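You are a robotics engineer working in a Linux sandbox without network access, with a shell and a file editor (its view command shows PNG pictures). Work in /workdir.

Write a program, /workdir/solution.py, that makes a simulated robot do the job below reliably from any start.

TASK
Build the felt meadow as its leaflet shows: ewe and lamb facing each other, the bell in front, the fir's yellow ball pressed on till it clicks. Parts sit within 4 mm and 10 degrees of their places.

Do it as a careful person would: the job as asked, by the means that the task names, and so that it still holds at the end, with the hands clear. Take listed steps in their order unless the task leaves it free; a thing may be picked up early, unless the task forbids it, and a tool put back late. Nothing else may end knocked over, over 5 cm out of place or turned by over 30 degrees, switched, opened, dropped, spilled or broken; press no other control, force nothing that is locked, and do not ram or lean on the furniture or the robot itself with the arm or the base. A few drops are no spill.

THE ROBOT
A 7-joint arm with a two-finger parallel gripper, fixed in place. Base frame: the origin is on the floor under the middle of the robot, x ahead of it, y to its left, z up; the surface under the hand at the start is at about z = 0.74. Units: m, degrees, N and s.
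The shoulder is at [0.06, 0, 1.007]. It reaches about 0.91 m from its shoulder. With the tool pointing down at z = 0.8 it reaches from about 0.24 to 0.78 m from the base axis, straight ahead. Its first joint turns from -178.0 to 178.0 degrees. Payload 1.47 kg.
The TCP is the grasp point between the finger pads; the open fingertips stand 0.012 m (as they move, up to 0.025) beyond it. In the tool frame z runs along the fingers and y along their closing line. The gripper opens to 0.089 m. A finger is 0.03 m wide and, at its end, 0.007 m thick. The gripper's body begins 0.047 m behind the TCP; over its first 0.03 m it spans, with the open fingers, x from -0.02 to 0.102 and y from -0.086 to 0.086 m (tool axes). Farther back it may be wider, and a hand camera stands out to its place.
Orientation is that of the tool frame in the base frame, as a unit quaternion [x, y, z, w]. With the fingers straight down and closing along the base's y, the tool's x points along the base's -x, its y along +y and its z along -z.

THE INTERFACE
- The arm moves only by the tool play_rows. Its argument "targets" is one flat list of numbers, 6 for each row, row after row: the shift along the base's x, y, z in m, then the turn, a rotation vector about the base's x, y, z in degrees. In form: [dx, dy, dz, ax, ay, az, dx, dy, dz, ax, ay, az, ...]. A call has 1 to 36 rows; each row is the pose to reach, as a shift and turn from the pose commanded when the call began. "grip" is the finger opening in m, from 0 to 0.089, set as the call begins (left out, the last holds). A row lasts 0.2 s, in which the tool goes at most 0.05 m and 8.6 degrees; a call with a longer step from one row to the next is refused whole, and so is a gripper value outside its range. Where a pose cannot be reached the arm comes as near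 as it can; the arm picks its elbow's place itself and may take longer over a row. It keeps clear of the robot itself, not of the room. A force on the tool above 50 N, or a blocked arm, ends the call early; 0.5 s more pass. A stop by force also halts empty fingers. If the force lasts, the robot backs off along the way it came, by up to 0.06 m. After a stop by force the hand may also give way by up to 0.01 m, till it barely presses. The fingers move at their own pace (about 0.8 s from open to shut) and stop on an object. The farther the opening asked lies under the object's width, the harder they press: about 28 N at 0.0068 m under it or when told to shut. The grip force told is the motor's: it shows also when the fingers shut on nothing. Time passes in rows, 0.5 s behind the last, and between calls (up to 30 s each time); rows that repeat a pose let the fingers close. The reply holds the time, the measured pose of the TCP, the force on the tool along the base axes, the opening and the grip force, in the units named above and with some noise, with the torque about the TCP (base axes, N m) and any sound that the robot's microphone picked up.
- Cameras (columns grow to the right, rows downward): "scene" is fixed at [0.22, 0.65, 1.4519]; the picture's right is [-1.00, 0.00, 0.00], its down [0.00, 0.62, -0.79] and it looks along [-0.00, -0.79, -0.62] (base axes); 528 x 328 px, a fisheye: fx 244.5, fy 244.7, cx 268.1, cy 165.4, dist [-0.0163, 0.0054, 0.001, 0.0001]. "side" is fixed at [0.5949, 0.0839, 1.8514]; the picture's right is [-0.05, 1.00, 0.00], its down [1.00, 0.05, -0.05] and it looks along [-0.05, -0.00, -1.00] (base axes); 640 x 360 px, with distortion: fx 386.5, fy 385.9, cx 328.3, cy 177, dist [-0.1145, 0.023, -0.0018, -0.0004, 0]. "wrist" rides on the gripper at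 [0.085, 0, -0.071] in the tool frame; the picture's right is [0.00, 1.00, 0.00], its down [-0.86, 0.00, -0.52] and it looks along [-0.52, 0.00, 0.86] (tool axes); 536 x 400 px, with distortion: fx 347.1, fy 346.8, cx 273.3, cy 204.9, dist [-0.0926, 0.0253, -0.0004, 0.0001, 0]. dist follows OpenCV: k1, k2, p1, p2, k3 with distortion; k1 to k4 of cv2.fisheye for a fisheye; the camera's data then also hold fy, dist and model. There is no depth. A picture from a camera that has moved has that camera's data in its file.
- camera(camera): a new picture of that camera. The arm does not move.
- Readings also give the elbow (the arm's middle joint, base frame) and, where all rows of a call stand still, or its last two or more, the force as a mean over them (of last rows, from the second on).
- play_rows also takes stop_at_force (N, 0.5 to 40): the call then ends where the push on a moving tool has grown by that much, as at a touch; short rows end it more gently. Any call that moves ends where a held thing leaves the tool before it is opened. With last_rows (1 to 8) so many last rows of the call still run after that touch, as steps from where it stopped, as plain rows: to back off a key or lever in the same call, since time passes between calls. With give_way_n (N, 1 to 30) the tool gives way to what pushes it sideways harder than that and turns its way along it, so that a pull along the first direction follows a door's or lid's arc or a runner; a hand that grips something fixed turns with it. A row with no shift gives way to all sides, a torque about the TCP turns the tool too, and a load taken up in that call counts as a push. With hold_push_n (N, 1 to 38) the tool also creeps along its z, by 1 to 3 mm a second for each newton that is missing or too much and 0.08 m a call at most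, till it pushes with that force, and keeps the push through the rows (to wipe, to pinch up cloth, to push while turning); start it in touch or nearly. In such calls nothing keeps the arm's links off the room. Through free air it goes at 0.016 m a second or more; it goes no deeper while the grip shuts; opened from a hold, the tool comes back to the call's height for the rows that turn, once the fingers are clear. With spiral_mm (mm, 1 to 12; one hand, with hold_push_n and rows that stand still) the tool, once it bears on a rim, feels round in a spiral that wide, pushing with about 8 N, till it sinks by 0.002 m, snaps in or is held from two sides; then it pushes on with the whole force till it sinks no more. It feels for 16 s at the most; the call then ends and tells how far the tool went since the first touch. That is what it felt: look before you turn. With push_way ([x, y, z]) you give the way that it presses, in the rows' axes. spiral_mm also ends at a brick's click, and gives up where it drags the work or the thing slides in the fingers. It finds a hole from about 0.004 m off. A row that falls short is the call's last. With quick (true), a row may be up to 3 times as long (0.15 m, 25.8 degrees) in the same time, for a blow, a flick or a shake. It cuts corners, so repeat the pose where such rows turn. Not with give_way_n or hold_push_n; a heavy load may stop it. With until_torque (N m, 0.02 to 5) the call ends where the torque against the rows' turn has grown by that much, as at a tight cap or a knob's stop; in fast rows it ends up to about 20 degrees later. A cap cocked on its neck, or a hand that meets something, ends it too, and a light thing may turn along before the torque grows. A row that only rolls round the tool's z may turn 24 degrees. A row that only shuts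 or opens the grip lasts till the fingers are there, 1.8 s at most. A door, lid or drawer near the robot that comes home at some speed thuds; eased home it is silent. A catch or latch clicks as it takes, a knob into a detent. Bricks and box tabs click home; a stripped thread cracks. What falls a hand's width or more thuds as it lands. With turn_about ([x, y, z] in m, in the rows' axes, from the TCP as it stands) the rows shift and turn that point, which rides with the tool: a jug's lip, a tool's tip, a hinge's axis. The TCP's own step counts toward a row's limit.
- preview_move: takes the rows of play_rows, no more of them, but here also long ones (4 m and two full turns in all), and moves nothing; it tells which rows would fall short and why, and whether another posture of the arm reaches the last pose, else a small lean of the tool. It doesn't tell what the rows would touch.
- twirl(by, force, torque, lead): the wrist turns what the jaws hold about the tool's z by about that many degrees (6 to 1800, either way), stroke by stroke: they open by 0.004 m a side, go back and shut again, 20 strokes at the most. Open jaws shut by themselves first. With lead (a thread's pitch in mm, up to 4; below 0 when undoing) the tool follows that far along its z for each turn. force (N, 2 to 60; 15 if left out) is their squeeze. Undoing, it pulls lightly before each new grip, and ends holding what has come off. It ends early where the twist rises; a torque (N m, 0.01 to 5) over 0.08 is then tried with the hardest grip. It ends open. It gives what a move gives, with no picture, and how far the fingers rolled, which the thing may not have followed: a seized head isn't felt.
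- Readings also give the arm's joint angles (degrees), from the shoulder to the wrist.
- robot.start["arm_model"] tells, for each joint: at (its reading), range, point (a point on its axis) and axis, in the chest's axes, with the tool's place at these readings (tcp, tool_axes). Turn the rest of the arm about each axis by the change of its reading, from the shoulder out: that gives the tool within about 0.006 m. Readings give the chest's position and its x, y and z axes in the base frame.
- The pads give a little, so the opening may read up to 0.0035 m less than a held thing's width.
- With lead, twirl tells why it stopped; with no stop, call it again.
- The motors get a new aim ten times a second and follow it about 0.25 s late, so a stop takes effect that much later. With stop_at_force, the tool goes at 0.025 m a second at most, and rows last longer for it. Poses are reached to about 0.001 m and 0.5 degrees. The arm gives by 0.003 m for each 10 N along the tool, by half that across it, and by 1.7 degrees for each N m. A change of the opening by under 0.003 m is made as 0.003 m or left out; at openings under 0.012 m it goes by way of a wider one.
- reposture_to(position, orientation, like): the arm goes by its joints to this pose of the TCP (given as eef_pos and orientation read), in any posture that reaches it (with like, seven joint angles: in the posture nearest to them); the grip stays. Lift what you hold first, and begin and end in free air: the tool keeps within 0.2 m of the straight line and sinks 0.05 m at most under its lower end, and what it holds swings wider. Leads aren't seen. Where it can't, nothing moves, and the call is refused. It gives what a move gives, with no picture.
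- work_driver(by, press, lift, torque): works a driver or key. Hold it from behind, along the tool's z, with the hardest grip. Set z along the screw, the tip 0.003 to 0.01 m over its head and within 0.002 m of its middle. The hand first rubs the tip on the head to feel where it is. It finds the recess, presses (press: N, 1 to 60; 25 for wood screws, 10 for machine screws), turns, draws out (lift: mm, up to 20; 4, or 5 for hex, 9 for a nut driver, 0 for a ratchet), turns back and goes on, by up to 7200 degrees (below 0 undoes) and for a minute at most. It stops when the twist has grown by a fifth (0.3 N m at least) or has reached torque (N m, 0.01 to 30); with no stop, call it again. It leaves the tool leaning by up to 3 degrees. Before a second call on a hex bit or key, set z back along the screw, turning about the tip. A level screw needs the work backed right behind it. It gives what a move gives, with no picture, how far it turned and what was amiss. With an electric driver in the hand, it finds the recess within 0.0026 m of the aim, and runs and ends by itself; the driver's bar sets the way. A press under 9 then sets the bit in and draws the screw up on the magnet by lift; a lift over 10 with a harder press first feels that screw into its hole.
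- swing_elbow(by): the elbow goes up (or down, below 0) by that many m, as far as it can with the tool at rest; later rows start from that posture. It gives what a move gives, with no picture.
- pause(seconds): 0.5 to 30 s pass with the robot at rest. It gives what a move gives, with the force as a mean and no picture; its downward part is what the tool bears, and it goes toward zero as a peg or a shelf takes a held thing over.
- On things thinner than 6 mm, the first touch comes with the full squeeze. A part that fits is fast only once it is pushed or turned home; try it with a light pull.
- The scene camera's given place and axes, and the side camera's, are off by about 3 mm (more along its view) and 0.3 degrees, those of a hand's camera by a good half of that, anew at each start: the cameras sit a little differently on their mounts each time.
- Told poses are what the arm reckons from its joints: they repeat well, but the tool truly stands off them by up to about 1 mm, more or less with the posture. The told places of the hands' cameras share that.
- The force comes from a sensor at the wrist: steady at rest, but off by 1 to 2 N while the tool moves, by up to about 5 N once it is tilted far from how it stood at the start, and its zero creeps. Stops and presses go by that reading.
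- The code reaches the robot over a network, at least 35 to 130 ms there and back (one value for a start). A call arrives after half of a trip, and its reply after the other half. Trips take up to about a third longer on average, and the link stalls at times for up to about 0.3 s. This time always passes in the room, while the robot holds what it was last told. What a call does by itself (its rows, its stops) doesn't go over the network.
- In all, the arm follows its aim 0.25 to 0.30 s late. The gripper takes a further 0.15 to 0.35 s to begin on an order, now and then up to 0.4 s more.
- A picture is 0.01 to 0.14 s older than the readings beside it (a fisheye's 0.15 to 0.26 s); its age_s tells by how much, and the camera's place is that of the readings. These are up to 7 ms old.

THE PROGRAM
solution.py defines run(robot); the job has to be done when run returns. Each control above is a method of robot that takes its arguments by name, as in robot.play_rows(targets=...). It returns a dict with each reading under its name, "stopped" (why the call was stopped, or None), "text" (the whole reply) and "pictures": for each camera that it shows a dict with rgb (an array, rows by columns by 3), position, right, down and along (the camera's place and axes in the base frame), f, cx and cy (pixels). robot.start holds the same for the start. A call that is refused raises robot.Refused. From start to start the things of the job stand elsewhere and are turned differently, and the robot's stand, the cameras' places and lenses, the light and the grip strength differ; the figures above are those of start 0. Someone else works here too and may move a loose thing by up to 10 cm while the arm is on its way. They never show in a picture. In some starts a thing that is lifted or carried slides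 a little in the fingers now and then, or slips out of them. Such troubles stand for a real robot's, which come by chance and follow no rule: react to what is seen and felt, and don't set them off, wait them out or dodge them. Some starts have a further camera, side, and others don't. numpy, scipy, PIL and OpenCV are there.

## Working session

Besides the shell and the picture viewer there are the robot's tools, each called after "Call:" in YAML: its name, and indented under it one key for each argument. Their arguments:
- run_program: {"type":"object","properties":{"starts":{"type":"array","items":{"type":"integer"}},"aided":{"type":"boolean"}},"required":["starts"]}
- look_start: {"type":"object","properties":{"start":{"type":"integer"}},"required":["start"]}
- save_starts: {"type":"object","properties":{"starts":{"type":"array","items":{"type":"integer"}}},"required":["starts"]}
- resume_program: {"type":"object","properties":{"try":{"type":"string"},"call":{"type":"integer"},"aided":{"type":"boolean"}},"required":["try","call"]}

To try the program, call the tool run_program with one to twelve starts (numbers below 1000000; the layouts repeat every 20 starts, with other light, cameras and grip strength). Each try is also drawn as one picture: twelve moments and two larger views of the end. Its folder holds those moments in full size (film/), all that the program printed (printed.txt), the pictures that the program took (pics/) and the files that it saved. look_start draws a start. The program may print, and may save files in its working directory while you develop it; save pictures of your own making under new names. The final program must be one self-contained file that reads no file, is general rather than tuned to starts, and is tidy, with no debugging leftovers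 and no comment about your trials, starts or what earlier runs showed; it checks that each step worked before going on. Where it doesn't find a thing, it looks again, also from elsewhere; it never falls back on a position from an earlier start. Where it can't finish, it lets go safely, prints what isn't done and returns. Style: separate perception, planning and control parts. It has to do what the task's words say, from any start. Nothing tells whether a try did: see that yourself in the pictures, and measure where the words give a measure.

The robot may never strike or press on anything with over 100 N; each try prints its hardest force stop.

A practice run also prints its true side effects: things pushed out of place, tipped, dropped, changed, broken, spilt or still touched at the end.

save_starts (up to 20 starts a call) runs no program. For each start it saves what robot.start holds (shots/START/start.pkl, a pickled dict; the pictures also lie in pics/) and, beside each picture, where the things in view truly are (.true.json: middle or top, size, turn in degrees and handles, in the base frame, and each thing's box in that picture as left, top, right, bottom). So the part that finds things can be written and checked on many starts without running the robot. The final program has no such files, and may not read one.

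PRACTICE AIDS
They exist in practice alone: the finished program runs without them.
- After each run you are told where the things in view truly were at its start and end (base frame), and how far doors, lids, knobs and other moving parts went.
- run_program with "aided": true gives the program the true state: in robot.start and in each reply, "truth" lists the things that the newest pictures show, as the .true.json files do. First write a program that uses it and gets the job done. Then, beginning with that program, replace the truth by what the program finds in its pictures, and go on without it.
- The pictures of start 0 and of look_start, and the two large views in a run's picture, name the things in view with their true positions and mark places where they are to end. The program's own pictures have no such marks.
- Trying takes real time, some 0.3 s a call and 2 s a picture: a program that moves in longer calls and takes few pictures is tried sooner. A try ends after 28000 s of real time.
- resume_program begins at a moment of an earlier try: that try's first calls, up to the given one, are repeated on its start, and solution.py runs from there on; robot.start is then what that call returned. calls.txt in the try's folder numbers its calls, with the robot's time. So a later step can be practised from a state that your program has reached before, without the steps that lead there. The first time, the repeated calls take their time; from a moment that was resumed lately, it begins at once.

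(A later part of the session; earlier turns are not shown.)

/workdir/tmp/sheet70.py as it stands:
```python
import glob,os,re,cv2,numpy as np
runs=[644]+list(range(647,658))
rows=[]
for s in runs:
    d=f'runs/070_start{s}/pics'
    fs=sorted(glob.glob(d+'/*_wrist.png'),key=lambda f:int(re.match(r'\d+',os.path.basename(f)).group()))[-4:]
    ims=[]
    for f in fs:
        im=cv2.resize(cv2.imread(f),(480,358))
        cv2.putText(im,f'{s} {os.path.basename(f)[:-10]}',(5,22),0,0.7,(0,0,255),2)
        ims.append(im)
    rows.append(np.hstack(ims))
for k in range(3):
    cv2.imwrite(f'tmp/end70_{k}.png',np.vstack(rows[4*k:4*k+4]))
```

Call:
resume_program:
  try: "070_start657"
  call: 310
  aided: true

```text
start 657: the program ran to its end; ended at 477 s after 2 calls; force stops 0; side effects: fm ewe head is still touched; picture: runs/076_start657/film.png
truly, at the start (base frame, m): meadow slab middle [0.424, 0.311, 0.761], turned -45.0 degrees; black leg middle [0.204, 0.319, 0.779], turned -45.0 degrees; black leg middle [0.235, 0.288, 0.779], turned -45.0 degrees; black leg middle [0.266, 0.257, 0.779], turned -45.0 degrees; black leg middle [0.298, 0.226, 0.779], turned -45.0 degrees; ewe body middle [0.32, 0.526, 0.785], turned -88.0 degrees; ewe head middle [0.093, 0.429, 0.763], turned 113.0 degrees; bell collar middle [0.258, 0.457, 0.76], turned -35.0 degrees; tail pompom middle [0.159, 0.361, 0.757], turned -50.0 degrees; brown leg middle [0.339, 0.185, 0.774], turned -45.0 degrees; brown leg middle [0.37, 0.154, 0.774], turned -45.0 degrees; brown leg middle [0.401, 0.122, 0.774], turned -45.0 degrees; brown leg middle [0.432, 0.091, 0.774], turned -45.0 degrees; lamb body middle [0.536, -0.064, 0.775], turned 111.0 degrees; lamb head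 middle [0.213, 0.39, 0.761], turned 106.0 degrees; fir trunk middle [0.53, 0.092, 0.816], turned -45.0 degrees
truly, at the end (base frame, m): meadow slab middle [0.424, 0.311, 0.761], turned -45.0 degrees; black leg middle [0.368, 0.415, 0.785], turned -45.0 degrees; black leg middle [0.4, 0.382, 0.785], turned -30.0 degrees; ewe body middle [0.375, 0.389, 0.838], turned -46.0 degrees; ewe head middle [0.396, 0.359, 0.924], turned -46.0 degrees; bell collar middle [0.396, 0.367, 0.859], turned -46.0 degrees; tail pompom middle [0.351, 0.413, 0.86], turned -64.0 degrees; brown leg middle [0.416, 0.278, 0.78], turned 0.0 degrees; brown leg middle [0.44, 0.253, 0.78], turned -30.0 degrees; lamb body middle [0.422, 0.256, 0.818], turned 135.0 degrees; lamb head middle [0.213, 0.39, 0.761], turned 106.0 degrees; fir trunk middle [0.53, 0.092, 0.816], turned -45.0 degrees; largest fir tier middle [0.64, 0.089, 0.759], turned -45.0 degrees; large fir tier middle [0.752, 0.142, 0.759], turned 11.0 degrees; small fir tier middle [0.38, 0.081, 0.759], turned 23.0 degrees; smallest fir tier middle [0.544, 0.154, 0.759], turned 117.0 degrees
time: 476.8
eef_pos: [0.3951, 0.3601, 0.9381]
orientation: [0.925, 0.379, 0.001, -0.002]
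force: [0.1, 0.5, -0.3]
wrist_torque: [-0.06, 0.0, -0.01]
grip_width: 0.0435
gripper_force: 27.3
joint angles: [-16.6, 13.8, 67.8, 114.8, -14.5, 60.4, 13.2]
elbow: [0.1591, 0.0209, 1.287]
joints allow a turn about the tool's z of: [170.0, -220.0]
chest position: [-0.0002, -0.0001, 1.0068]
chest axes: [[1.0, 0.0, 0.0], [0.0, 1.0, 
wrist {'name': 'ewe head', 'centre': [0.396, 0.359, 0.924], 'size': [0.044, 0.055, 0.028], 'yaw': -46.0, 'tilt': 0, 'foot_top_z': [0.91, 0.938]}
scene {'name': 'ewe head', 'centre': [0.396, 0.359, 0.924], 'size': [0.044, 0.055, 0.028], 'yaw': -46.0, 'tilt': 0, 'foot_top_z': [0.91, 0.938]}
```

```bash
cd /workdir; cp tmp/final_b.py solution.py; md5sum solution.py; ls runs/075_start657/pics runs/076_start657/pics
```

```text
2f52bd16c08c6c0ee861081b914bf6e5  solution.py
runs/075_start657/pics:
354_wrist.json
354_wrist.png
355_scene.json
355_scene.png

runs/076_start657/pics:
356_wrist.json
356_wrist.png
357_scene.json
357_scene.png
```

Call:
run_program:
  starts: [658,659,660,661,662,663,664,665,666,667,668,669]

```text
start 658: the program ran to its end; ended at 994 s after 568 calls; force stops 0; side effects: none; picture: runs/077_start658/film.png
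truly, at the start (base frame, m): meadow slab middle [0.53, 0.205, 0.761], turned -45.0 degrees; black leg middle [0.373, 0.151, 0.779], turned -45.0 degrees; black leg middle [0.404, 0.12, 0.779], turned -45.0 degrees; ewe body middle [0.364, 0.482, 0.785], turned -180.0 degrees; ewe head middle [0.213, 0.384, 0.763], turned -135.0 degrees; bell collar middle [0.364, 0.351, 0.76], turned -35.0 degrees; tail pompom middle [0.398, 0.404, 0.757], turned 151.0 degrees; brown leg middle [0.445, 0.079, 0.774], turned -45.0 degrees; brown leg middle [0.476, 0.048, 0.774], turned -45.0 degrees; brown leg middle [0.507, 0.016, 0.774], turned -45.0 degrees; brown leg middle [0.538, -0.015, 0.774], turned -45.0 degrees; lamb body middle [0.587, -0.112, 0.775], turned -77.0 degrees; lamb head middle [0.236, 0.304, 0.761], turned -90.0 degrees; fir trunk middle [0.636, -0.014, 0.816], turned -45.0 degrees; largest fir tier middle [0.746, -0.017, 0.759], turned -45.0 degrees; large fir tier middle [0.827, 0.089, 0.759], turned -71.0 degrees
truly, at the end (base frame, m): meadow slab middle [0.53, 0.205, 0.761], turned -45.0 degrees; ewe body middle [0.481, 0.284, 0.838], turned -45.0 degrees; ewe head middle [0.506, 0.258, 0.877], turned -45.0 degrees; bell collar middle [0.503, 0.261, 0.859], turned -44.0 degrees; tail pompom middle [0.457, 0.308, 0.86], turned 137.0 degrees; lamb body middle [0.529, 0.15, 0.818], turned 135.0 degrees; lamb head middle [0.506, 0.173, 0.844], turned 136.0 degrees; fir trunk middle [0.634, 0.151, 0.822], turned -31.0 degrees; largest fir tier middle [0.635, 0.151, 0.805], turned -32.0 degrees; large fir tier middle [0.635, 0.152, 0.825], turned -65.0 degrees; small fir tier middle [0.635, 0.151, 0.845], turned 46.0 degrees; smallest fir tier middle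 [0.635, 0.152, 0.865], turned -35.0 degrees; felt top ball middle [0.635, 0.151, 0.885], turned 80.0 degrees; purple project board middle [0.502, 0.177, 0.753], turned -45.0 degrees; leaflet middle [0.715, 0.383, 0.873], turned -43.0 degrees
truly, parts that move: red buttons drawer slides from 0 (shut) to 129 (open) mm: 0 at the start, 0 to 0 on the way, 0 at the end; red beads drawer slides from 0 (shut) to 129 (open) mm: 0 at the start, 0 to 0 on the way, 0 at the end; red thread drawer slides from 0 (shut) to 129 (open) mm: 0 at the start, 0 to 0 on the way, 0 at the end
Trouble with the lamb's body: the lamb's body is not where it was
The meadow is built.

start 659: the program ran to its end; ended at 852 s after 538 calls; force stops 0; side effects: none; picture: runs/077_start659/film.png
truly, at the start (base frame, m): meadow slab middle [0.53, 0.205, 0.761], turned -45.0 degrees; black leg middle [0.31, 0.213, 0.779], turned -45.0 degrees; black leg middle [0.341, 0.182, 0.779], turned -45.0 degrees; black leg middle [0.373, 0.151, 0.779], turned -45.0 degrees; black leg middle [0.404, 0.12, 0.779], turned -45.0 degrees; ewe body middle [0.418, 0.406, 0.785], turned 118.0 degrees; ewe head middle [0.183, 0.318, 0.763], turned 63.0 degrees; bell collar middle [0.364, 0.351, 0.76], turned -35.0 degrees; tail pompom middle [0.237, 0.276, 0.757], turned -20.0 degrees; brown leg middle [0.445, 0.079, 0.774], turned -45.0 degrees; lamb body middle [0.653, -0.136, 0.775], turned -120.0 degrees; lamb head middle [0.262, 0.468, 0.757], turned 174.0 degrees; fir trunk middle [0.636, -0.014, 0.816], turned -45.0 degrees; largest fir tier middle [0.746, -0.017, 0.759], turned -45.0 degrees; large fir tier middle [0.795, 0.07, 0.759], turned -28.0 degrees; small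 fir tier middle [0.846, 0.019, 0.759], turned 133.0 degrees
truly, at the end (base frame, m): meadow slab middle [0.53, 0.205, 0.761], turned -45.0 degrees; black leg middle [0.455, 0.29, 0.785], turned -60.0 degrees; black leg middle [0.474, 0.309, 0.785], turned -14.0 degrees; black leg middle [0.487, 0.257, 0.785], turned -30.0 degrees; black leg middle [0.507, 0.276, 0.785], turned -30.0 degrees; ewe body middle [0.481, 0.283, 0.838], turned -45.0 degrees; ewe head middle [0.507, 0.258, 0.877], turned -46.0 degrees; bell collar middle [0.503, 0.261, 0.859], turned -45.0 degrees; tail pompom middle [0.457, 0.307, 0.86], turned -42.0 degrees; lamb body middle [0.529, 0.151, 0.818], turned 135.0 degrees; lamb head middle [0.506, 0.174, 0.844], turned 136.0 degrees; fir trunk middle [0.635, 0.151, 0.822], turned -30.0 degrees; largest fir tier middle [0.634, 0.151, 0.805], turned -20.0 degrees; large fir tier middle [0.635, 0.151, 0.825], turned -20.0 degrees; small fir tier middle [0.635, 0.151, 0.845], turned 152.0 degrees; smallest fir tier middle [0.635, 0.151, 0.865], turned -115.0 degrees
Trouble with the large tier: the grip on the large tier is not as planned
The meadow is built.

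start 660: the program ran to its end; ended at 883 s after 540 calls; force stops 0; side effects: none; picture: runs/077_start660/film.png
truly, at the start (base frame, m): meadow slab middle [0.566, 0.17, 0.761], turned -45.0 degrees; black leg middle [0.346, 0.178, 0.779], turned -45.0 degrees; black leg middle [0.377, 0.147, 0.779], turned -45.0 degrees; black leg middle [0.408, 0.115, 0.779], turned -45.0 degrees; black leg middle [0.439, 0.084, 0.779], turned -45.0 degrees; ewe body middle [0.4, 0.443, 0.785], turned 157.0 degrees; ewe head middle [0.307, 0.394, 0.763], turned -164.0 degrees; bell collar middle [0.4, 0.316, 0.76], turned -35.0 degrees; tail pompom middle [0.37, 0.231, 0.757], turned -113.0 degrees; brown leg middle [0.48, 0.043, 0.774], turned -45.0 degrees; brown leg middle [0.511, 0.012, 0.774], turned -45.0 degrees; brown leg middle [0.542, -0.019, 0.774], turned -45.0 degrees; brown leg middle [0.573, -0.05, 0.774], turned -45.0 degrees; lamb body middle [0.712, -0.208, 0.773], turned -79.0 degrees; lamb head middle [0.221, 0.346, 0.759], turned 1.0 degrees; fir trunk middle [0.672, -0.049, 0.816], turned -45.0 degrees
truly, at the end (base frame, m): meadow slab middle [0.566, 0.17, 0.761], turned -45.0 degrees; black leg middle [0.49, 0.254, 0.785], turned -46.0 degrees; black leg middle [0.51, 0.273, 0.785], turned -30.0 degrees; black leg middle [0.523, 0.222, 0.785], turned -45.0 degrees; black leg middle [0.542, 0.241, 0.785], turned 0.0 degrees; ewe body middle [0.516, 0.247, 0.838], turned -45.0 degrees; ewe head middle [0.542, 0.222, 0.877], turned -45.0 degrees; bell collar middle [0.539, 0.225, 0.859], turned -45.0 degrees; tail pompom middle [0.492, 0.271, 0.86], turned -118.0 degrees; brown leg middle [0.557, 0.136, 0.78], turned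 -30.0 degrees; brown leg middle [0.582, 0.112, 0.78], turned -30.0 degrees; lamb body middle [0.565, 0.114, 0.818], turned 135.0 degrees; lamb head middle [0.541, 0.137, 0.844], turned 135.0 degrees; fir trunk middle [0.67, 0.116, 0.822], turned -30.0 degrees; largest fir tier middle [0.67, 0.115, 0.805], turned -35.0 degrees; large fir tier middle [0.67, 0.115, 0.825], turned -35.0 degrees
The meadow is built.

start 661: the program ran to its end; ended at 883 s after 551 calls; force stops 0; side effects: none; picture: runs/077_start661/film.png
truly, at the start (base frame, m): meadow slab middle [0.566, 0.241, 0.761], turned -45.0 degrees; black leg middle [0.346, 0.248, 0.779], turned -45.0 degrees; black leg middle [0.377, 0.217, 0.779], turned -45.0 degrees; black leg middle [0.408, 0.186, 0.779], turned -45.0 degrees; black leg middle [0.439, 0.155, 0.779], turned -45.0 degrees; ewe body middle [0.448, 0.471, 0.785], turned 22.0 degrees; ewe head middle [0.351, 0.511, 0.763], turned -179.0 degrees; bell collar middle [0.4, 0.386, 0.76], turned -35.0 degrees; tail pompom middle [0.324, 0.277, 0.757], turned 149.0 degrees; brown leg middle [0.48, 0.114, 0.774], turned -45.0 degrees; brown leg middle [0.511, 0.083, 0.774], turned -45.0 degrees; brown leg middle [0.542, 0.052, 0.774], turned -45.0 degrees; brown leg middle [0.573, 0.021, 0.774], turned -45.0 degrees; lamb body middle [0.665, -0.127, 0.775], turned -68.0 degrees; lamb head middle [0.235, 0.386, 0.761], turned -44.0 degrees; fir trunk middle [0.672, 0.021, 0.816], turned -45.0 degrees
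truly, at the end (base frame, m): meadow slab middle [0.566, 0.241, 0.761], turned -45.0 degrees; black leg middle [0.49, 0.325, 0.785], turned -60.0 degrees; black leg middle [0.509, 0.344, 0.785], turned -31.0 degrees; black leg middle [0.523, 0.292, 0.785], turned -46.0 degrees; black leg middle [0.542, 0.312, 0.785], turned -15.0 degrees; ewe body middle [0.516, 0.318, 0.838], turned -44.0 degrees; ewe head middle [0.541, 0.293, 0.877], turned -47.0 degrees; bell collar middle [0.539, 0.296, 0.859], turned -45.0 degrees; tail pompom middle [0.492, 0.342, 0.86], turned 120.0 degrees; brown leg middle [0.582, 0.183, 0.78], turned -31.0 degrees; lamb body middle [0.565, 0.186, 0.818], turned 135.0 degrees; lamb head middle [0.542, 0.209, 0.844], turned 135.0 degrees; fir trunk middle [0.669, 0.186, 0.822], turned -31.0 degrees; largest fir tier middle [0.669, 0.186, 0.805], turned -39.0 degrees; large fir tier middle [0.67, 0.187, 0.825], turned -42.0 degrees; small fir tier middle [0.67, 0.186, 0.845], turned -34.0 degrees
Trouble with the largest tier: the largest tier is not where it was
The meadow is built.

start 662: the program ran to its end; ended at 904 s after 546 calls; force stops 0; side effects: none; picture: runs/077_start662/film.png
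truly, at the start (base frame, m): meadow slab middle [0.53, 0.417, 0.761], turned -45.0 degrees; black leg middle [0.373, 0.363, 0.779], turned -45.0 degrees; black leg middle [0.404, 0.332, 0.779], turned -45.0 degrees; ewe body middle [0.424, 0.62, 0.785], turned -120.0 degrees; ewe head middle [0.291, 0.715, 0.76], turned 139.0 degrees; bell collar middle [0.364, 0.563, 0.76], turned -35.0 degrees; tail pompom middle [0.329, 0.459, 0.757], turned -53.0 degrees; brown leg middle [0.445, 0.291, 0.774], turned -45.0 degrees; brown leg middle [0.476, 0.26, 0.774], turned -45.0 degrees; brown leg middle [0.507, 0.229, 0.774], turned -45.0 degrees; brown leg middle [0.538, 0.197, 0.774], turned -45.0 degrees; lamb body middle [0.66, 0.065, 0.775], turned -101.0 degrees; lamb head middle [0.298, 0.512, 0.761], turned 138.0 degrees; fir trunk middle [0.636, 0.198, 0.816], turned -45.0 degrees; largest fir tier middle [0.746, 0.195, 0.759], turned -45.0 degrees; large fir tier middle [0.764, 0.315, 0.759], turned -79.0 degrees
truly, at the end (base frame, m): meadow slab middle [0.53, 0.417, 0.761], turned -45.0 degrees; ewe body middle [0.48, 0.495, 0.838], turned -45.0 degrees; ewe head middle [0.506, 0.47, 0.877], turned -44.0 degrees; bell collar middle [0.503, 0.473, 0.859], turned -45.0 degrees; tail pompom middle [0.457, 0.519, 0.86], turned -53.0 degrees; lamb body middle [0.529, 0.362, 0.818], turned 134.0 degrees; lamb head middle [0.507, 0.385, 0.844], turned 134.0 degrees; fir trunk middle [0.634, 0.363, 0.822], turned -30.0 degrees; largest fir tier middle [0.634, 0.363, 0.805], turned -31.0 degrees; large fir tier middle [0.634, 0.363, 0.825], turned -65.0 degrees; small fir tier middle [0.634, 0.363, 0.845], turned -75.0 degrees; smallest fir tier middle [0.634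, 0.363, 0.865], turned 77.0 degrees; felt top ball middle [0.634, 0.363, 0.885], turned -125.0 degrees; purple project board middle [0.502, 0.389, 0.753], turned -45.0 degrees; leaflet middle [0.661, 0.646, 0.873], turned -45.0 degrees
truly, parts that move: red buttons drawer slides from 0 (shut) to 129 (open) mm: 0 at the start, 0 to 0 on the way, 0 at the end; red beads drawer slides from 0 (shut) to 129 (open) mm: 0 at the start, 0 to 0 on the way, 0 at the end; red thread drawer slides from 0 (shut) to 129 (open) mm: 0 at the start, 0 to 0 on the way, 0 at the end
The meadow is built.

start 663: the program ran to its end; ended at 903 s after 550 calls; force stops 0; side effects: none; picture: runs/077_start663/film.png
truly, at the start (base frame, m): meadow slab middle [0.456, 0.318, 0.761], turned 140.0 degrees; black leg middle [0.204, 0.319, 0.779], turned -45.0 degrees; black leg middle [0.235, 0.288, 0.779], turned -45.0 degrees; black leg middle [0.266, 0.257, 0.779], turned -45.0 degrees; black leg middle [0.298, 0.226, 0.779], turned -45.0 degrees; ewe body middle [0.257, 0.604, 0.785], turned 141.0 degrees; ewe head middle [0.12, 0.538, 0.759], turned -104.0 degrees; bell collar middle [0.258, 0.457, 0.76], turned -35.0 degrees; tail pompom middle [0.208, 0.45, 0.757], turned 158.0 degrees; brown leg middle [0.339, 0.185, 0.774], turned -45.0 degrees; brown leg middle [0.37, 0.154, 0.774], turned -45.0 degrees; brown leg middle [0.401, 0.122, 0.774], turned -45.0 degrees; brown leg middle [0.432, 0.091, 0.774], turned -45.0 degrees; lamb body middle [0.53, -0.041, 0.775], turned 160.0 degrees; lamb head middle [0.081, 0.45, 0.761], turned -42.0 degrees; fir trunk middle [0.53, 0.092, 0.816], turned -45.0 degrees
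truly, at the end (base frame, m): meadow slab middle [0.456, 0.318, 0.761], turned 140.0 degrees; black leg middle [0.539, 0.24, 0.785], turned -85.0 degrees; black leg middle [0.521, 0.22, 0.785], turned -54.0 degrees; black leg middle [0.503, 0.27, 0.785], turned -55.0 degrees; black leg middle [0.486, 0.249, 0.785], turned -53.0 degrees; ewe body middle [0.513, 0.245, 0.838], turned 140.0 degrees; ewe head middle [0.485, 0.268, 0.877], turned 141.0 degrees; bell collar middle [0.489, 0.265, 0.859], turned 140.0 degrees; tail pompom middle [0.539, 0.223, 0.86], turned 99.0 degrees; lamb body middle [0.452, 0.373, 0.818], turned -40.0 degrees; lamb head middle [0.478, 0.352, 0.844], turned -40.0 degrees; fir trunk middle [0.348, 0.363, 0.822], turned 5.0 degrees; largest fir tier middle [0.348, 0.363, 0.805], turned 7.0 degrees; large fir tier middle [0.348, 0.363, 0.825], turned -6.0 degrees; small fir tier middle [0.348, 0.363, 0.845], turned -105.0 degrees; smallest fir tier middle [0.348, 0.363, 0.865], turned -15.0 degrees
Trouble with the lamb's head: the lamb's head is not where it was
The meadow is built.

start 664: the program ran to its end; ended at 950 s after 577 calls; force stops 0; side effects: none; picture: runs/077_start664/film.png
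truly, at the start (base frame, m): meadow slab middle [0.46, 0.276, 0.761], turned -45.0 degrees; black leg middle [0.24, 0.284, 0.779], turned -45.0 degrees; black leg middle [0.271, 0.253, 0.779], turned -45.0 degrees; black leg middle [0.302, 0.221, 0.779], turned -45.0 degrees; black leg middle [0.333, 0.19, 0.779], turned -45.0 degrees; ewe body middle [0.284, 0.569, 0.785], turned -19.0 degrees; ewe head middle [0.176, 0.529, 0.756], turned 41.0 degrees; bell collar middle [0.294, 0.422, 0.76], turned -35.0 degrees; tail pompom middle [0.29, 0.364, 0.757], turned -8.0 degrees; brown leg middle [0.374, 0.149, 0.774], turned -45.0 degrees; brown leg middle [0.405, 0.118, 0.774], turned -45.0 degrees; brown leg middle [0.436, 0.087, 0.774], turned -45.0 degrees; brown leg middle [0.467, 0.056, 0.774], turned -45.0 degrees; lamb body middle [0.571, -0.115, 0.775], turned 66.0 degrees; lamb head middle [0.207, 0.339, 0.761], turned -60.0 degrees; fir trunk middle [0.566, 0.057, 0.816], turned -45.0 degrees
truly, at the end (base frame, m): meadow slab middle [0.46, 0.276, 0.761], turned -45.0 degrees; black leg middle [0.384, 0.36, 0.785], turned -61.0 degrees; ewe body middle [0.41, 0.354, 0.838], turned -45.0 degrees; ewe head middle [0.436, 0.328, 0.877], turned -44.0 degrees; bell collar middle [0.433, 0.332, 0.859], turned -45.0 degrees; tail pompom middle [0.386, 0.377, 0.86], turned -6.0 degrees; lamb body middle [0.458, 0.221, 0.818], turned 135.0 degrees; lamb head middle [0.435, 0.243, 0.844], turned 135.0 degrees; fir trunk middle [0.563, 0.222, 0.822], turned -38.0 degrees; largest fir tier middle [0.563, 0.222, 0.805], turned -34.0 degrees; large fir tier middle [0.563, 0.222, 0.825], turned -42.0 degrees; small fir tier middle [0.563, 0.221, 0.845], turned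 97.0 degrees; smallest fir tier middle [0.564, 0.221, 0.865], turned 179.0 degrees; felt top ball middle [0.564, 0.222, 0.885], turned 58.0 degrees; purple project board middle [0.431, 0.248, 0.753], turned -45.0 degrees; leaflet middle [0.592, 0.499, 0.873], turned -43.0 degrees
Trouble with the small tier: there is no free way
Trouble with the small tier: there is no free way
Trouble with the small tier: there is no free way
Trouble with the small tier: there is no free way
The meadow is built.

start 665: the program ran to its end; ended at 841 s after 534 calls; force stops 0; side effects: none; picture: runs/077_start665/film.png
truly, at the start (base frame, m): meadow slab middle [0.566, 0.311, 0.761], turned -45.0 degrees; black leg middle [0.346, 0.319, 0.779], turned -45.0 degrees; black leg middle [0.377, 0.288, 0.779], turned -45.0 degrees; black leg middle [0.408, 0.257, 0.779], turned -45.0 degrees; black leg middle [0.439, 0.226, 0.779], turned -45.0 degrees; ewe body middle [0.418, 0.582, 0.785], turned 47.0 degrees; ewe head middle [0.337, 0.505, 0.763], turned 106.0 degrees; bell collar middle [0.4, 0.457, 0.76], turned -35.0 degrees; tail pompom middle [0.445, 0.531, 0.757], turned 22.0 degrees; brown leg middle [0.48, 0.185, 0.774], turned -45.0 degrees; brown leg middle [0.511, 0.154, 0.774], turned -45.0 degrees; brown leg middle [0.542, 0.123, 0.774], turned -45.0 degrees; brown leg middle [0.573, 0.091, 0.774], turned -45.0 degrees; lamb body middle [0.622, 0.015, 0.775], turned 17.0 degrees; lamb head middle [0.264, 0.397, 0.761], turned 123.0 degrees; fir trunk middle [0.672, 0.092, 0.816], turned -45.0 degrees
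truly, at the end (base frame, m): meadow slab middle [0.566, 0.311, 0.761], turned -45.0 degrees; black leg middle [0.49, 0.396, 0.785], turned -60.0 degrees; black leg middle [0.509, 0.415, 0.785], turned -45.0 degrees; black leg middle [0.523, 0.363, 0.785], turned -45.0 degrees; black leg middle [0.542, 0.382, 0.785], turned 0.0 degrees; ewe body middle [0.516, 0.389, 0.838], turned -44.0 degrees; ewe head middle [0.542, 0.364, 0.877], turned -45.0 degrees; bell collar middle [0.539, 0.367, 0.859], turned -45.0 degrees; tail pompom middle [0.492, 0.413, 0.86], turned 16.0 degrees; lamb body middle [0.565, 0.256, 0.818], turned 135.0 degrees; lamb head middle [0.542, 0.279, 0.844], turned 135.0 degrees; fir trunk middle [0.67, 0.257, 0.822], turned -31.0 degrees; largest fir tier middle [0.669, 0.256, 0.805], turned -28.0 degrees; large fir tier middle [0.669, 0.257, 0.825], turned 36.0 degrees; small fir tier middle [0.67, 0.257, 0.845], turned 173.0 degrees; smallest fir tier middle [0.669, 0.258, 0.865], turned -171.0 degrees
The meadow is built.

start 666: the program ran to its end; ended at 909 s after 545 calls; force stops 0; side effects: none; picture: runs/077_start666/film.png
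truly, at the start (base frame, m): meadow slab middle [0.495, 0.311, 0.761], turned -45.0 degrees; black leg middle [0.275, 0.319, 0.779], turned -45.0 degrees; black leg middle [0.306, 0.288, 0.779], turned -45.0 degrees; black leg middle [0.337, 0.257, 0.779], turned -45.0 degrees; black leg middle [0.368, 0.226, 0.779], turned -45.0 degrees; ewe body middle [0.35, 0.555, 0.785], turned -37.0 degrees; ewe head middle [0.179, 0.475, 0.763], turned -14.0 degrees; bell collar middle [0.329, 0.457, 0.76], turned -35.0 degrees; tail pompom middle [0.297, 0.413, 0.757], turned 4.0 degrees; brown leg middle [0.409, 0.185, 0.774], turned -45.0 degrees; brown leg middle [0.44, 0.154, 0.774], turned -45.0 degrees; lamb body middle [0.594, -0.044, 0.775], turned 156.0 degrees; lamb head middle [0.272, 0.621, 0.757], turned -72.0 degrees; fir trunk middle [0.601, 0.092, 0.816], turned -45.0 degrees; largest fir tier middle [0.711, 0.089, 0.759], turned -45.0 degrees; large fir tier middle [0.703, 0.228, 0.759], turned 21.0 degrees
truly, at the end (base frame, m): meadow slab middle [0.495, 0.311, 0.761], turned -45.0 degrees; black leg middle [0.42, 0.396, 0.785], turned -60.0 degrees; black leg middle [0.438, 0.415, 0.785], turned -45.0 degrees; black leg middle [0.452, 0.363, 0.785], turned -45.0 degrees; black leg middle [0.471, 0.382, 0.785], turned -30.0 degrees; ewe body middle [0.445, 0.389, 0.838], turned -45.0 degrees; ewe head middle [0.471, 0.364, 0.877], turned -44.0 degrees; bell collar middle [0.468, 0.367, 0.859], turned -45.0 degrees; tail pompom middle [0.421, 0.413, 0.86], turned -2.0 degrees; lamb body middle [0.494, 0.256, 0.818], turned 134.0 degrees; lamb head middle [0.472, 0.28, 0.844], turned 134.0 degrees; fir trunk middle [0.599, 0.257, 0.822], turned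 -30.0 degrees; largest fir tier middle [0.599, 0.257, 0.805], turned -29.0 degrees; large fir tier middle [0.599, 0.257, 0.825], turned 32.0 degrees; small fir tier middle [0.599, 0.258, 0.845], turned -59.0 degrees; smallest fir tier middle [0.599, 0.256, 0.865], turned -33.0 degrees
Trouble with the largest tier: the largest tier is not where it was
The meadow is built.

start 667: the program ran to its end; ended at 860 s after 522 calls; force stops 0; side effects: none; picture: runs/077_start667/film.png
truly, at the start (base frame, m): meadow slab middle [0.566, 0.311, 0.761], turned -45.0 degrees; black leg middle [0.346, 0.319, 0.779], turned -45.0 degrees; black leg middle [0.377, 0.288, 0.779], turned -45.0 degrees; black leg middle [0.408, 0.257, 0.779], turned -45.0 degrees; black leg middle [0.439, 0.226, 0.779], turned -45.0 degrees; ewe body middle [0.375, 0.598, 0.785], turned -167.0 degrees; ewe head middle [0.256, 0.494, 0.763], turned -40.0 degrees; bell collar middle [0.4, 0.457, 0.76], turned -35.0 degrees; tail pompom middle [0.457, 0.509, 0.757], turned -154.0 degrees; brown leg middle [0.48, 0.185, 0.774], turned -45.0 degrees; brown leg middle [0.511, 0.154, 0.774], turned -45.0 degrees; brown leg middle [0.542, 0.123, 0.774], turned -45.0 degrees; brown leg middle [0.573, 0.091, 0.774], turned -45.0 degrees; lamb body middle [0.737, -0.021, 0.775], turned 88.0 degrees; lamb head middle [0.354, 0.393, 0.761], turned 134.0 degrees; fir trunk middle [0.672, 0.092, 0.816], turned -45.0 degrees
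truly, at the end (base frame, m): meadow slab middle [0.566, 0.311, 0.761], turned -45.0 degrees; black leg middle [0.49, 0.395, 0.785], turned -60.0 degrees; black leg middle [0.509, 0.415, 0.785], turned -45.0 degrees; black leg middle [0.523, 0.364, 0.785], turned -45.0 degrees; black leg middle [0.542, 0.382, 0.785], turned -15.0 degrees; ewe body middle [0.516, 0.389, 0.838], turned -45.0 degrees; ewe head middle [0.542, 0.364, 0.877], turned -45.0 degrees; bell collar middle [0.539, 0.367, 0.859], turned -44.0 degrees; tail pompom middle [0.492, 0.413, 0.86], turned -159.0 degrees; lamb body middle [0.564, 0.257, 0.818], turned 135.0 degrees; lamb head middle [0.542, 0.28, 0.844], turned 135.0 degrees; fir trunk middle [0.669, 0.257, 0.822], turned -31.0 degrees; largest fir tier middle [0.669, 0.258, 0.805], turned -22.0 degrees; large fir tier middle [0.67, 0.257, 0.825], turned 84.0 degrees; small fir tier middle [0.67, 0.257, 0.845], turned 91.0 degrees; smallest fir tier middle [0.67, 0.257, 0.865], turned 124.0 degrees
The meadow is built.

start 668: the program ran to its end; ended at 862 s after 535 calls; force stops 0; side effects: none; picture: runs/077_start668/film.png
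truly, at the start (base frame, m): meadow slab middle [0.459, 0.347, 0.761], turned -45.0 degrees; black leg middle [0.24, 0.354, 0.779], turned -45.0 degrees; black leg middle [0.271, 0.323, 0.779], turned -45.0 degrees; black leg middle [0.302, 0.292, 0.779], turned -45.0 degrees; black leg middle [0.333, 0.261, 0.779], turned -45.0 degrees; ewe body middle [0.267, 0.648, 0.785], turned 171.0 degrees; ewe head middle [0.358, 0.558, 0.763], turned 10.0 degrees; bell collar middle [0.294, 0.492, 0.76], turned -35.0 degrees; tail pompom middle [0.093, 0.543, 0.748], turned 38.0 degrees; brown leg middle [0.374, 0.22, 0.774], turned -45.0 degrees; brown leg middle [0.405, 0.189, 0.774], turned -45.0 degrees; brown leg middle [0.436, 0.158, 0.774], turned -45.0 degrees; brown leg middle [0.467, 0.127, 0.774], turned -45.0 degrees; lamb body middle [0.513, 0.015, 0.775], turned -89.0 degrees; lamb head middle [0.184, 0.434, 0.761], turned -119.0 degrees; fir trunk middle [0.566, 0.127, 0.816], turned -45.0 degrees
truly, at the end (base frame, m): meadow slab middle [0.46, 0.347, 0.761], turned -45.0 degrees; black leg middle [0.403, 0.45, 0.785], turned -45.0 degrees; ewe body middle [0.41, 0.425, 0.838], turned -45.0 degrees; ewe head middle [0.435, 0.399, 0.877], turned -47.0 degrees; bell collar middle [0.432, 0.402, 0.859], turned -46.0 degrees; tail pompom middle [0.386, 0.449, 0.86], turned -50.0 degrees; lamb body middle [0.458, 0.292, 0.818], turned 135.0 degrees; lamb head middle [0.435, 0.315, 0.844], turned 136.0 degrees; fir trunk middle [0.564, 0.292, 0.822], turned -30.0 degrees; largest fir tier middle [0.564, 0.292, 0.805], turned -16.0 degrees; large fir tier middle [0.564, 0.292, 0.825], turned -37.0 degrees; small fir tier middle [0.564, 0.293, 0.845],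 turned 51.0 degrees; smallest fir tier middle [0.564, 0.293, 0.865], turned 96.0 degrees; felt top ball middle [0.564, 0.292, 0.885], turned -102.0 degrees; purple project board middle [0.431, 0.318, 0.753], turned -45.0 degrees; leaflet middle [0.654, 0.5, 0.873], turned -45.0 degrees
The meadow is built.

start 669: the program ran to its end; ended at 855 s after 508 calls; force stops 0; side effects: none; picture: runs/077_start669/film.png
truly, at the start (base frame, m): meadow slab middle [0.429, -0.088, 0.761], turned 89.0 degrees; black leg middle [0.32, 0.081, 0.779], turned -90.0 degrees; black leg middle [0.32, 0.037, 0.779], turned -90.0 degrees; black leg middle [0.32, -0.007, 0.779], turned -90.0 degrees; black leg middle [0.32, -0.051, 0.779], turned -90.0 degrees; ewe body middle [0.543, 0.236, 0.785], turned -103.0 degrees; ewe head middle [0.453, 0.216, 0.763], turned -102.0 degrees; bell collar middle [0.456, 0.14, 0.76], turned -80.0 degrees; tail pompom middle [0.56, 0.101, 0.757], turned -142.0 degrees; brown leg middle [0.32, -0.109, 0.774], turned -90.0 degrees; brown leg middle [0.32, -0.153, 0.774], turned -90.0 degrees; brown leg middle [0.32, -0.197, 0.774], turned -90.0 degrees; brown leg middle [0.32, -0.241, 0.774], turned -90.0 degrees; lamb body middle [0.276, -0.363, 0.775], turned -48.0 degrees; lamb head middle [0.371, 0.274, 0.761], turned 118.0 degrees; fir trunk middle [0.39, -0.31, 0.816], turned -90.0 degrees
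truly, at the end (base frame, m): meadow slab middle [0.429, -0.088, 0.761], turned 89.0 degrees; black leg middle [0.42, -0.201, 0.785], turned -136.0 degrees; black leg middle [0.393, -0.2, 0.785], turned -76.0 degrees; black leg middle [0.421, -0.155, 0.785], turned -105.0 degrees; black leg middle [0.394, -0.155, 0.785], turned -107.0 degrees; ewe body middle [0.408, -0.178, 0.838], turned 89.0 degrees; ewe head middle [0.409, -0.143, 0.877], turned 89.0 degrees; bell collar middle [0.408, -0.147, 0.859], turned 89.0 degrees; tail pompom middle [0.407, -0.212, 0.86], turned 172.0 degrees; brown leg middle [0.479, -0.072, 0.78], turned -76.0 degrees; brown leg middle [0.459, -0.071, 0.78], turned -91.0 degrees; brown leg middle [0.48, -0.036, 0.78], turned -46.0 degrees; brown leg middle [0.46, -0.036, 0.78], turned -77.0 degrees; lamb body middle [0.47, -0.051, 0.818], turned -91.0 degrees; lamb head middle [0.47, -0.084, 0.844], turned -90.0 degrees; fir trunk middle [0.396, 0.025, 0.822], turned -47.0 degrees
The meadow is built.
```

```bash
cd /workdir; sed -e 's/runs=.*/runs=list(range(658,670))/; s/070_start/077_start/; s/end70/end77/' tmp/sheet70.py > tmp/sheet77.py; python3 tmp/sheet77.py; md5sum solution.py tmp/final_b.py; cmp solution.py runs/077_start669/solution.py && echo same
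```

```text
2f52bd16c08c6c0ee861081b914bf6e5  solution.py
2f52bd16c08c6c0ee861081b914bf6e5  tmp/final_b.py
same
```

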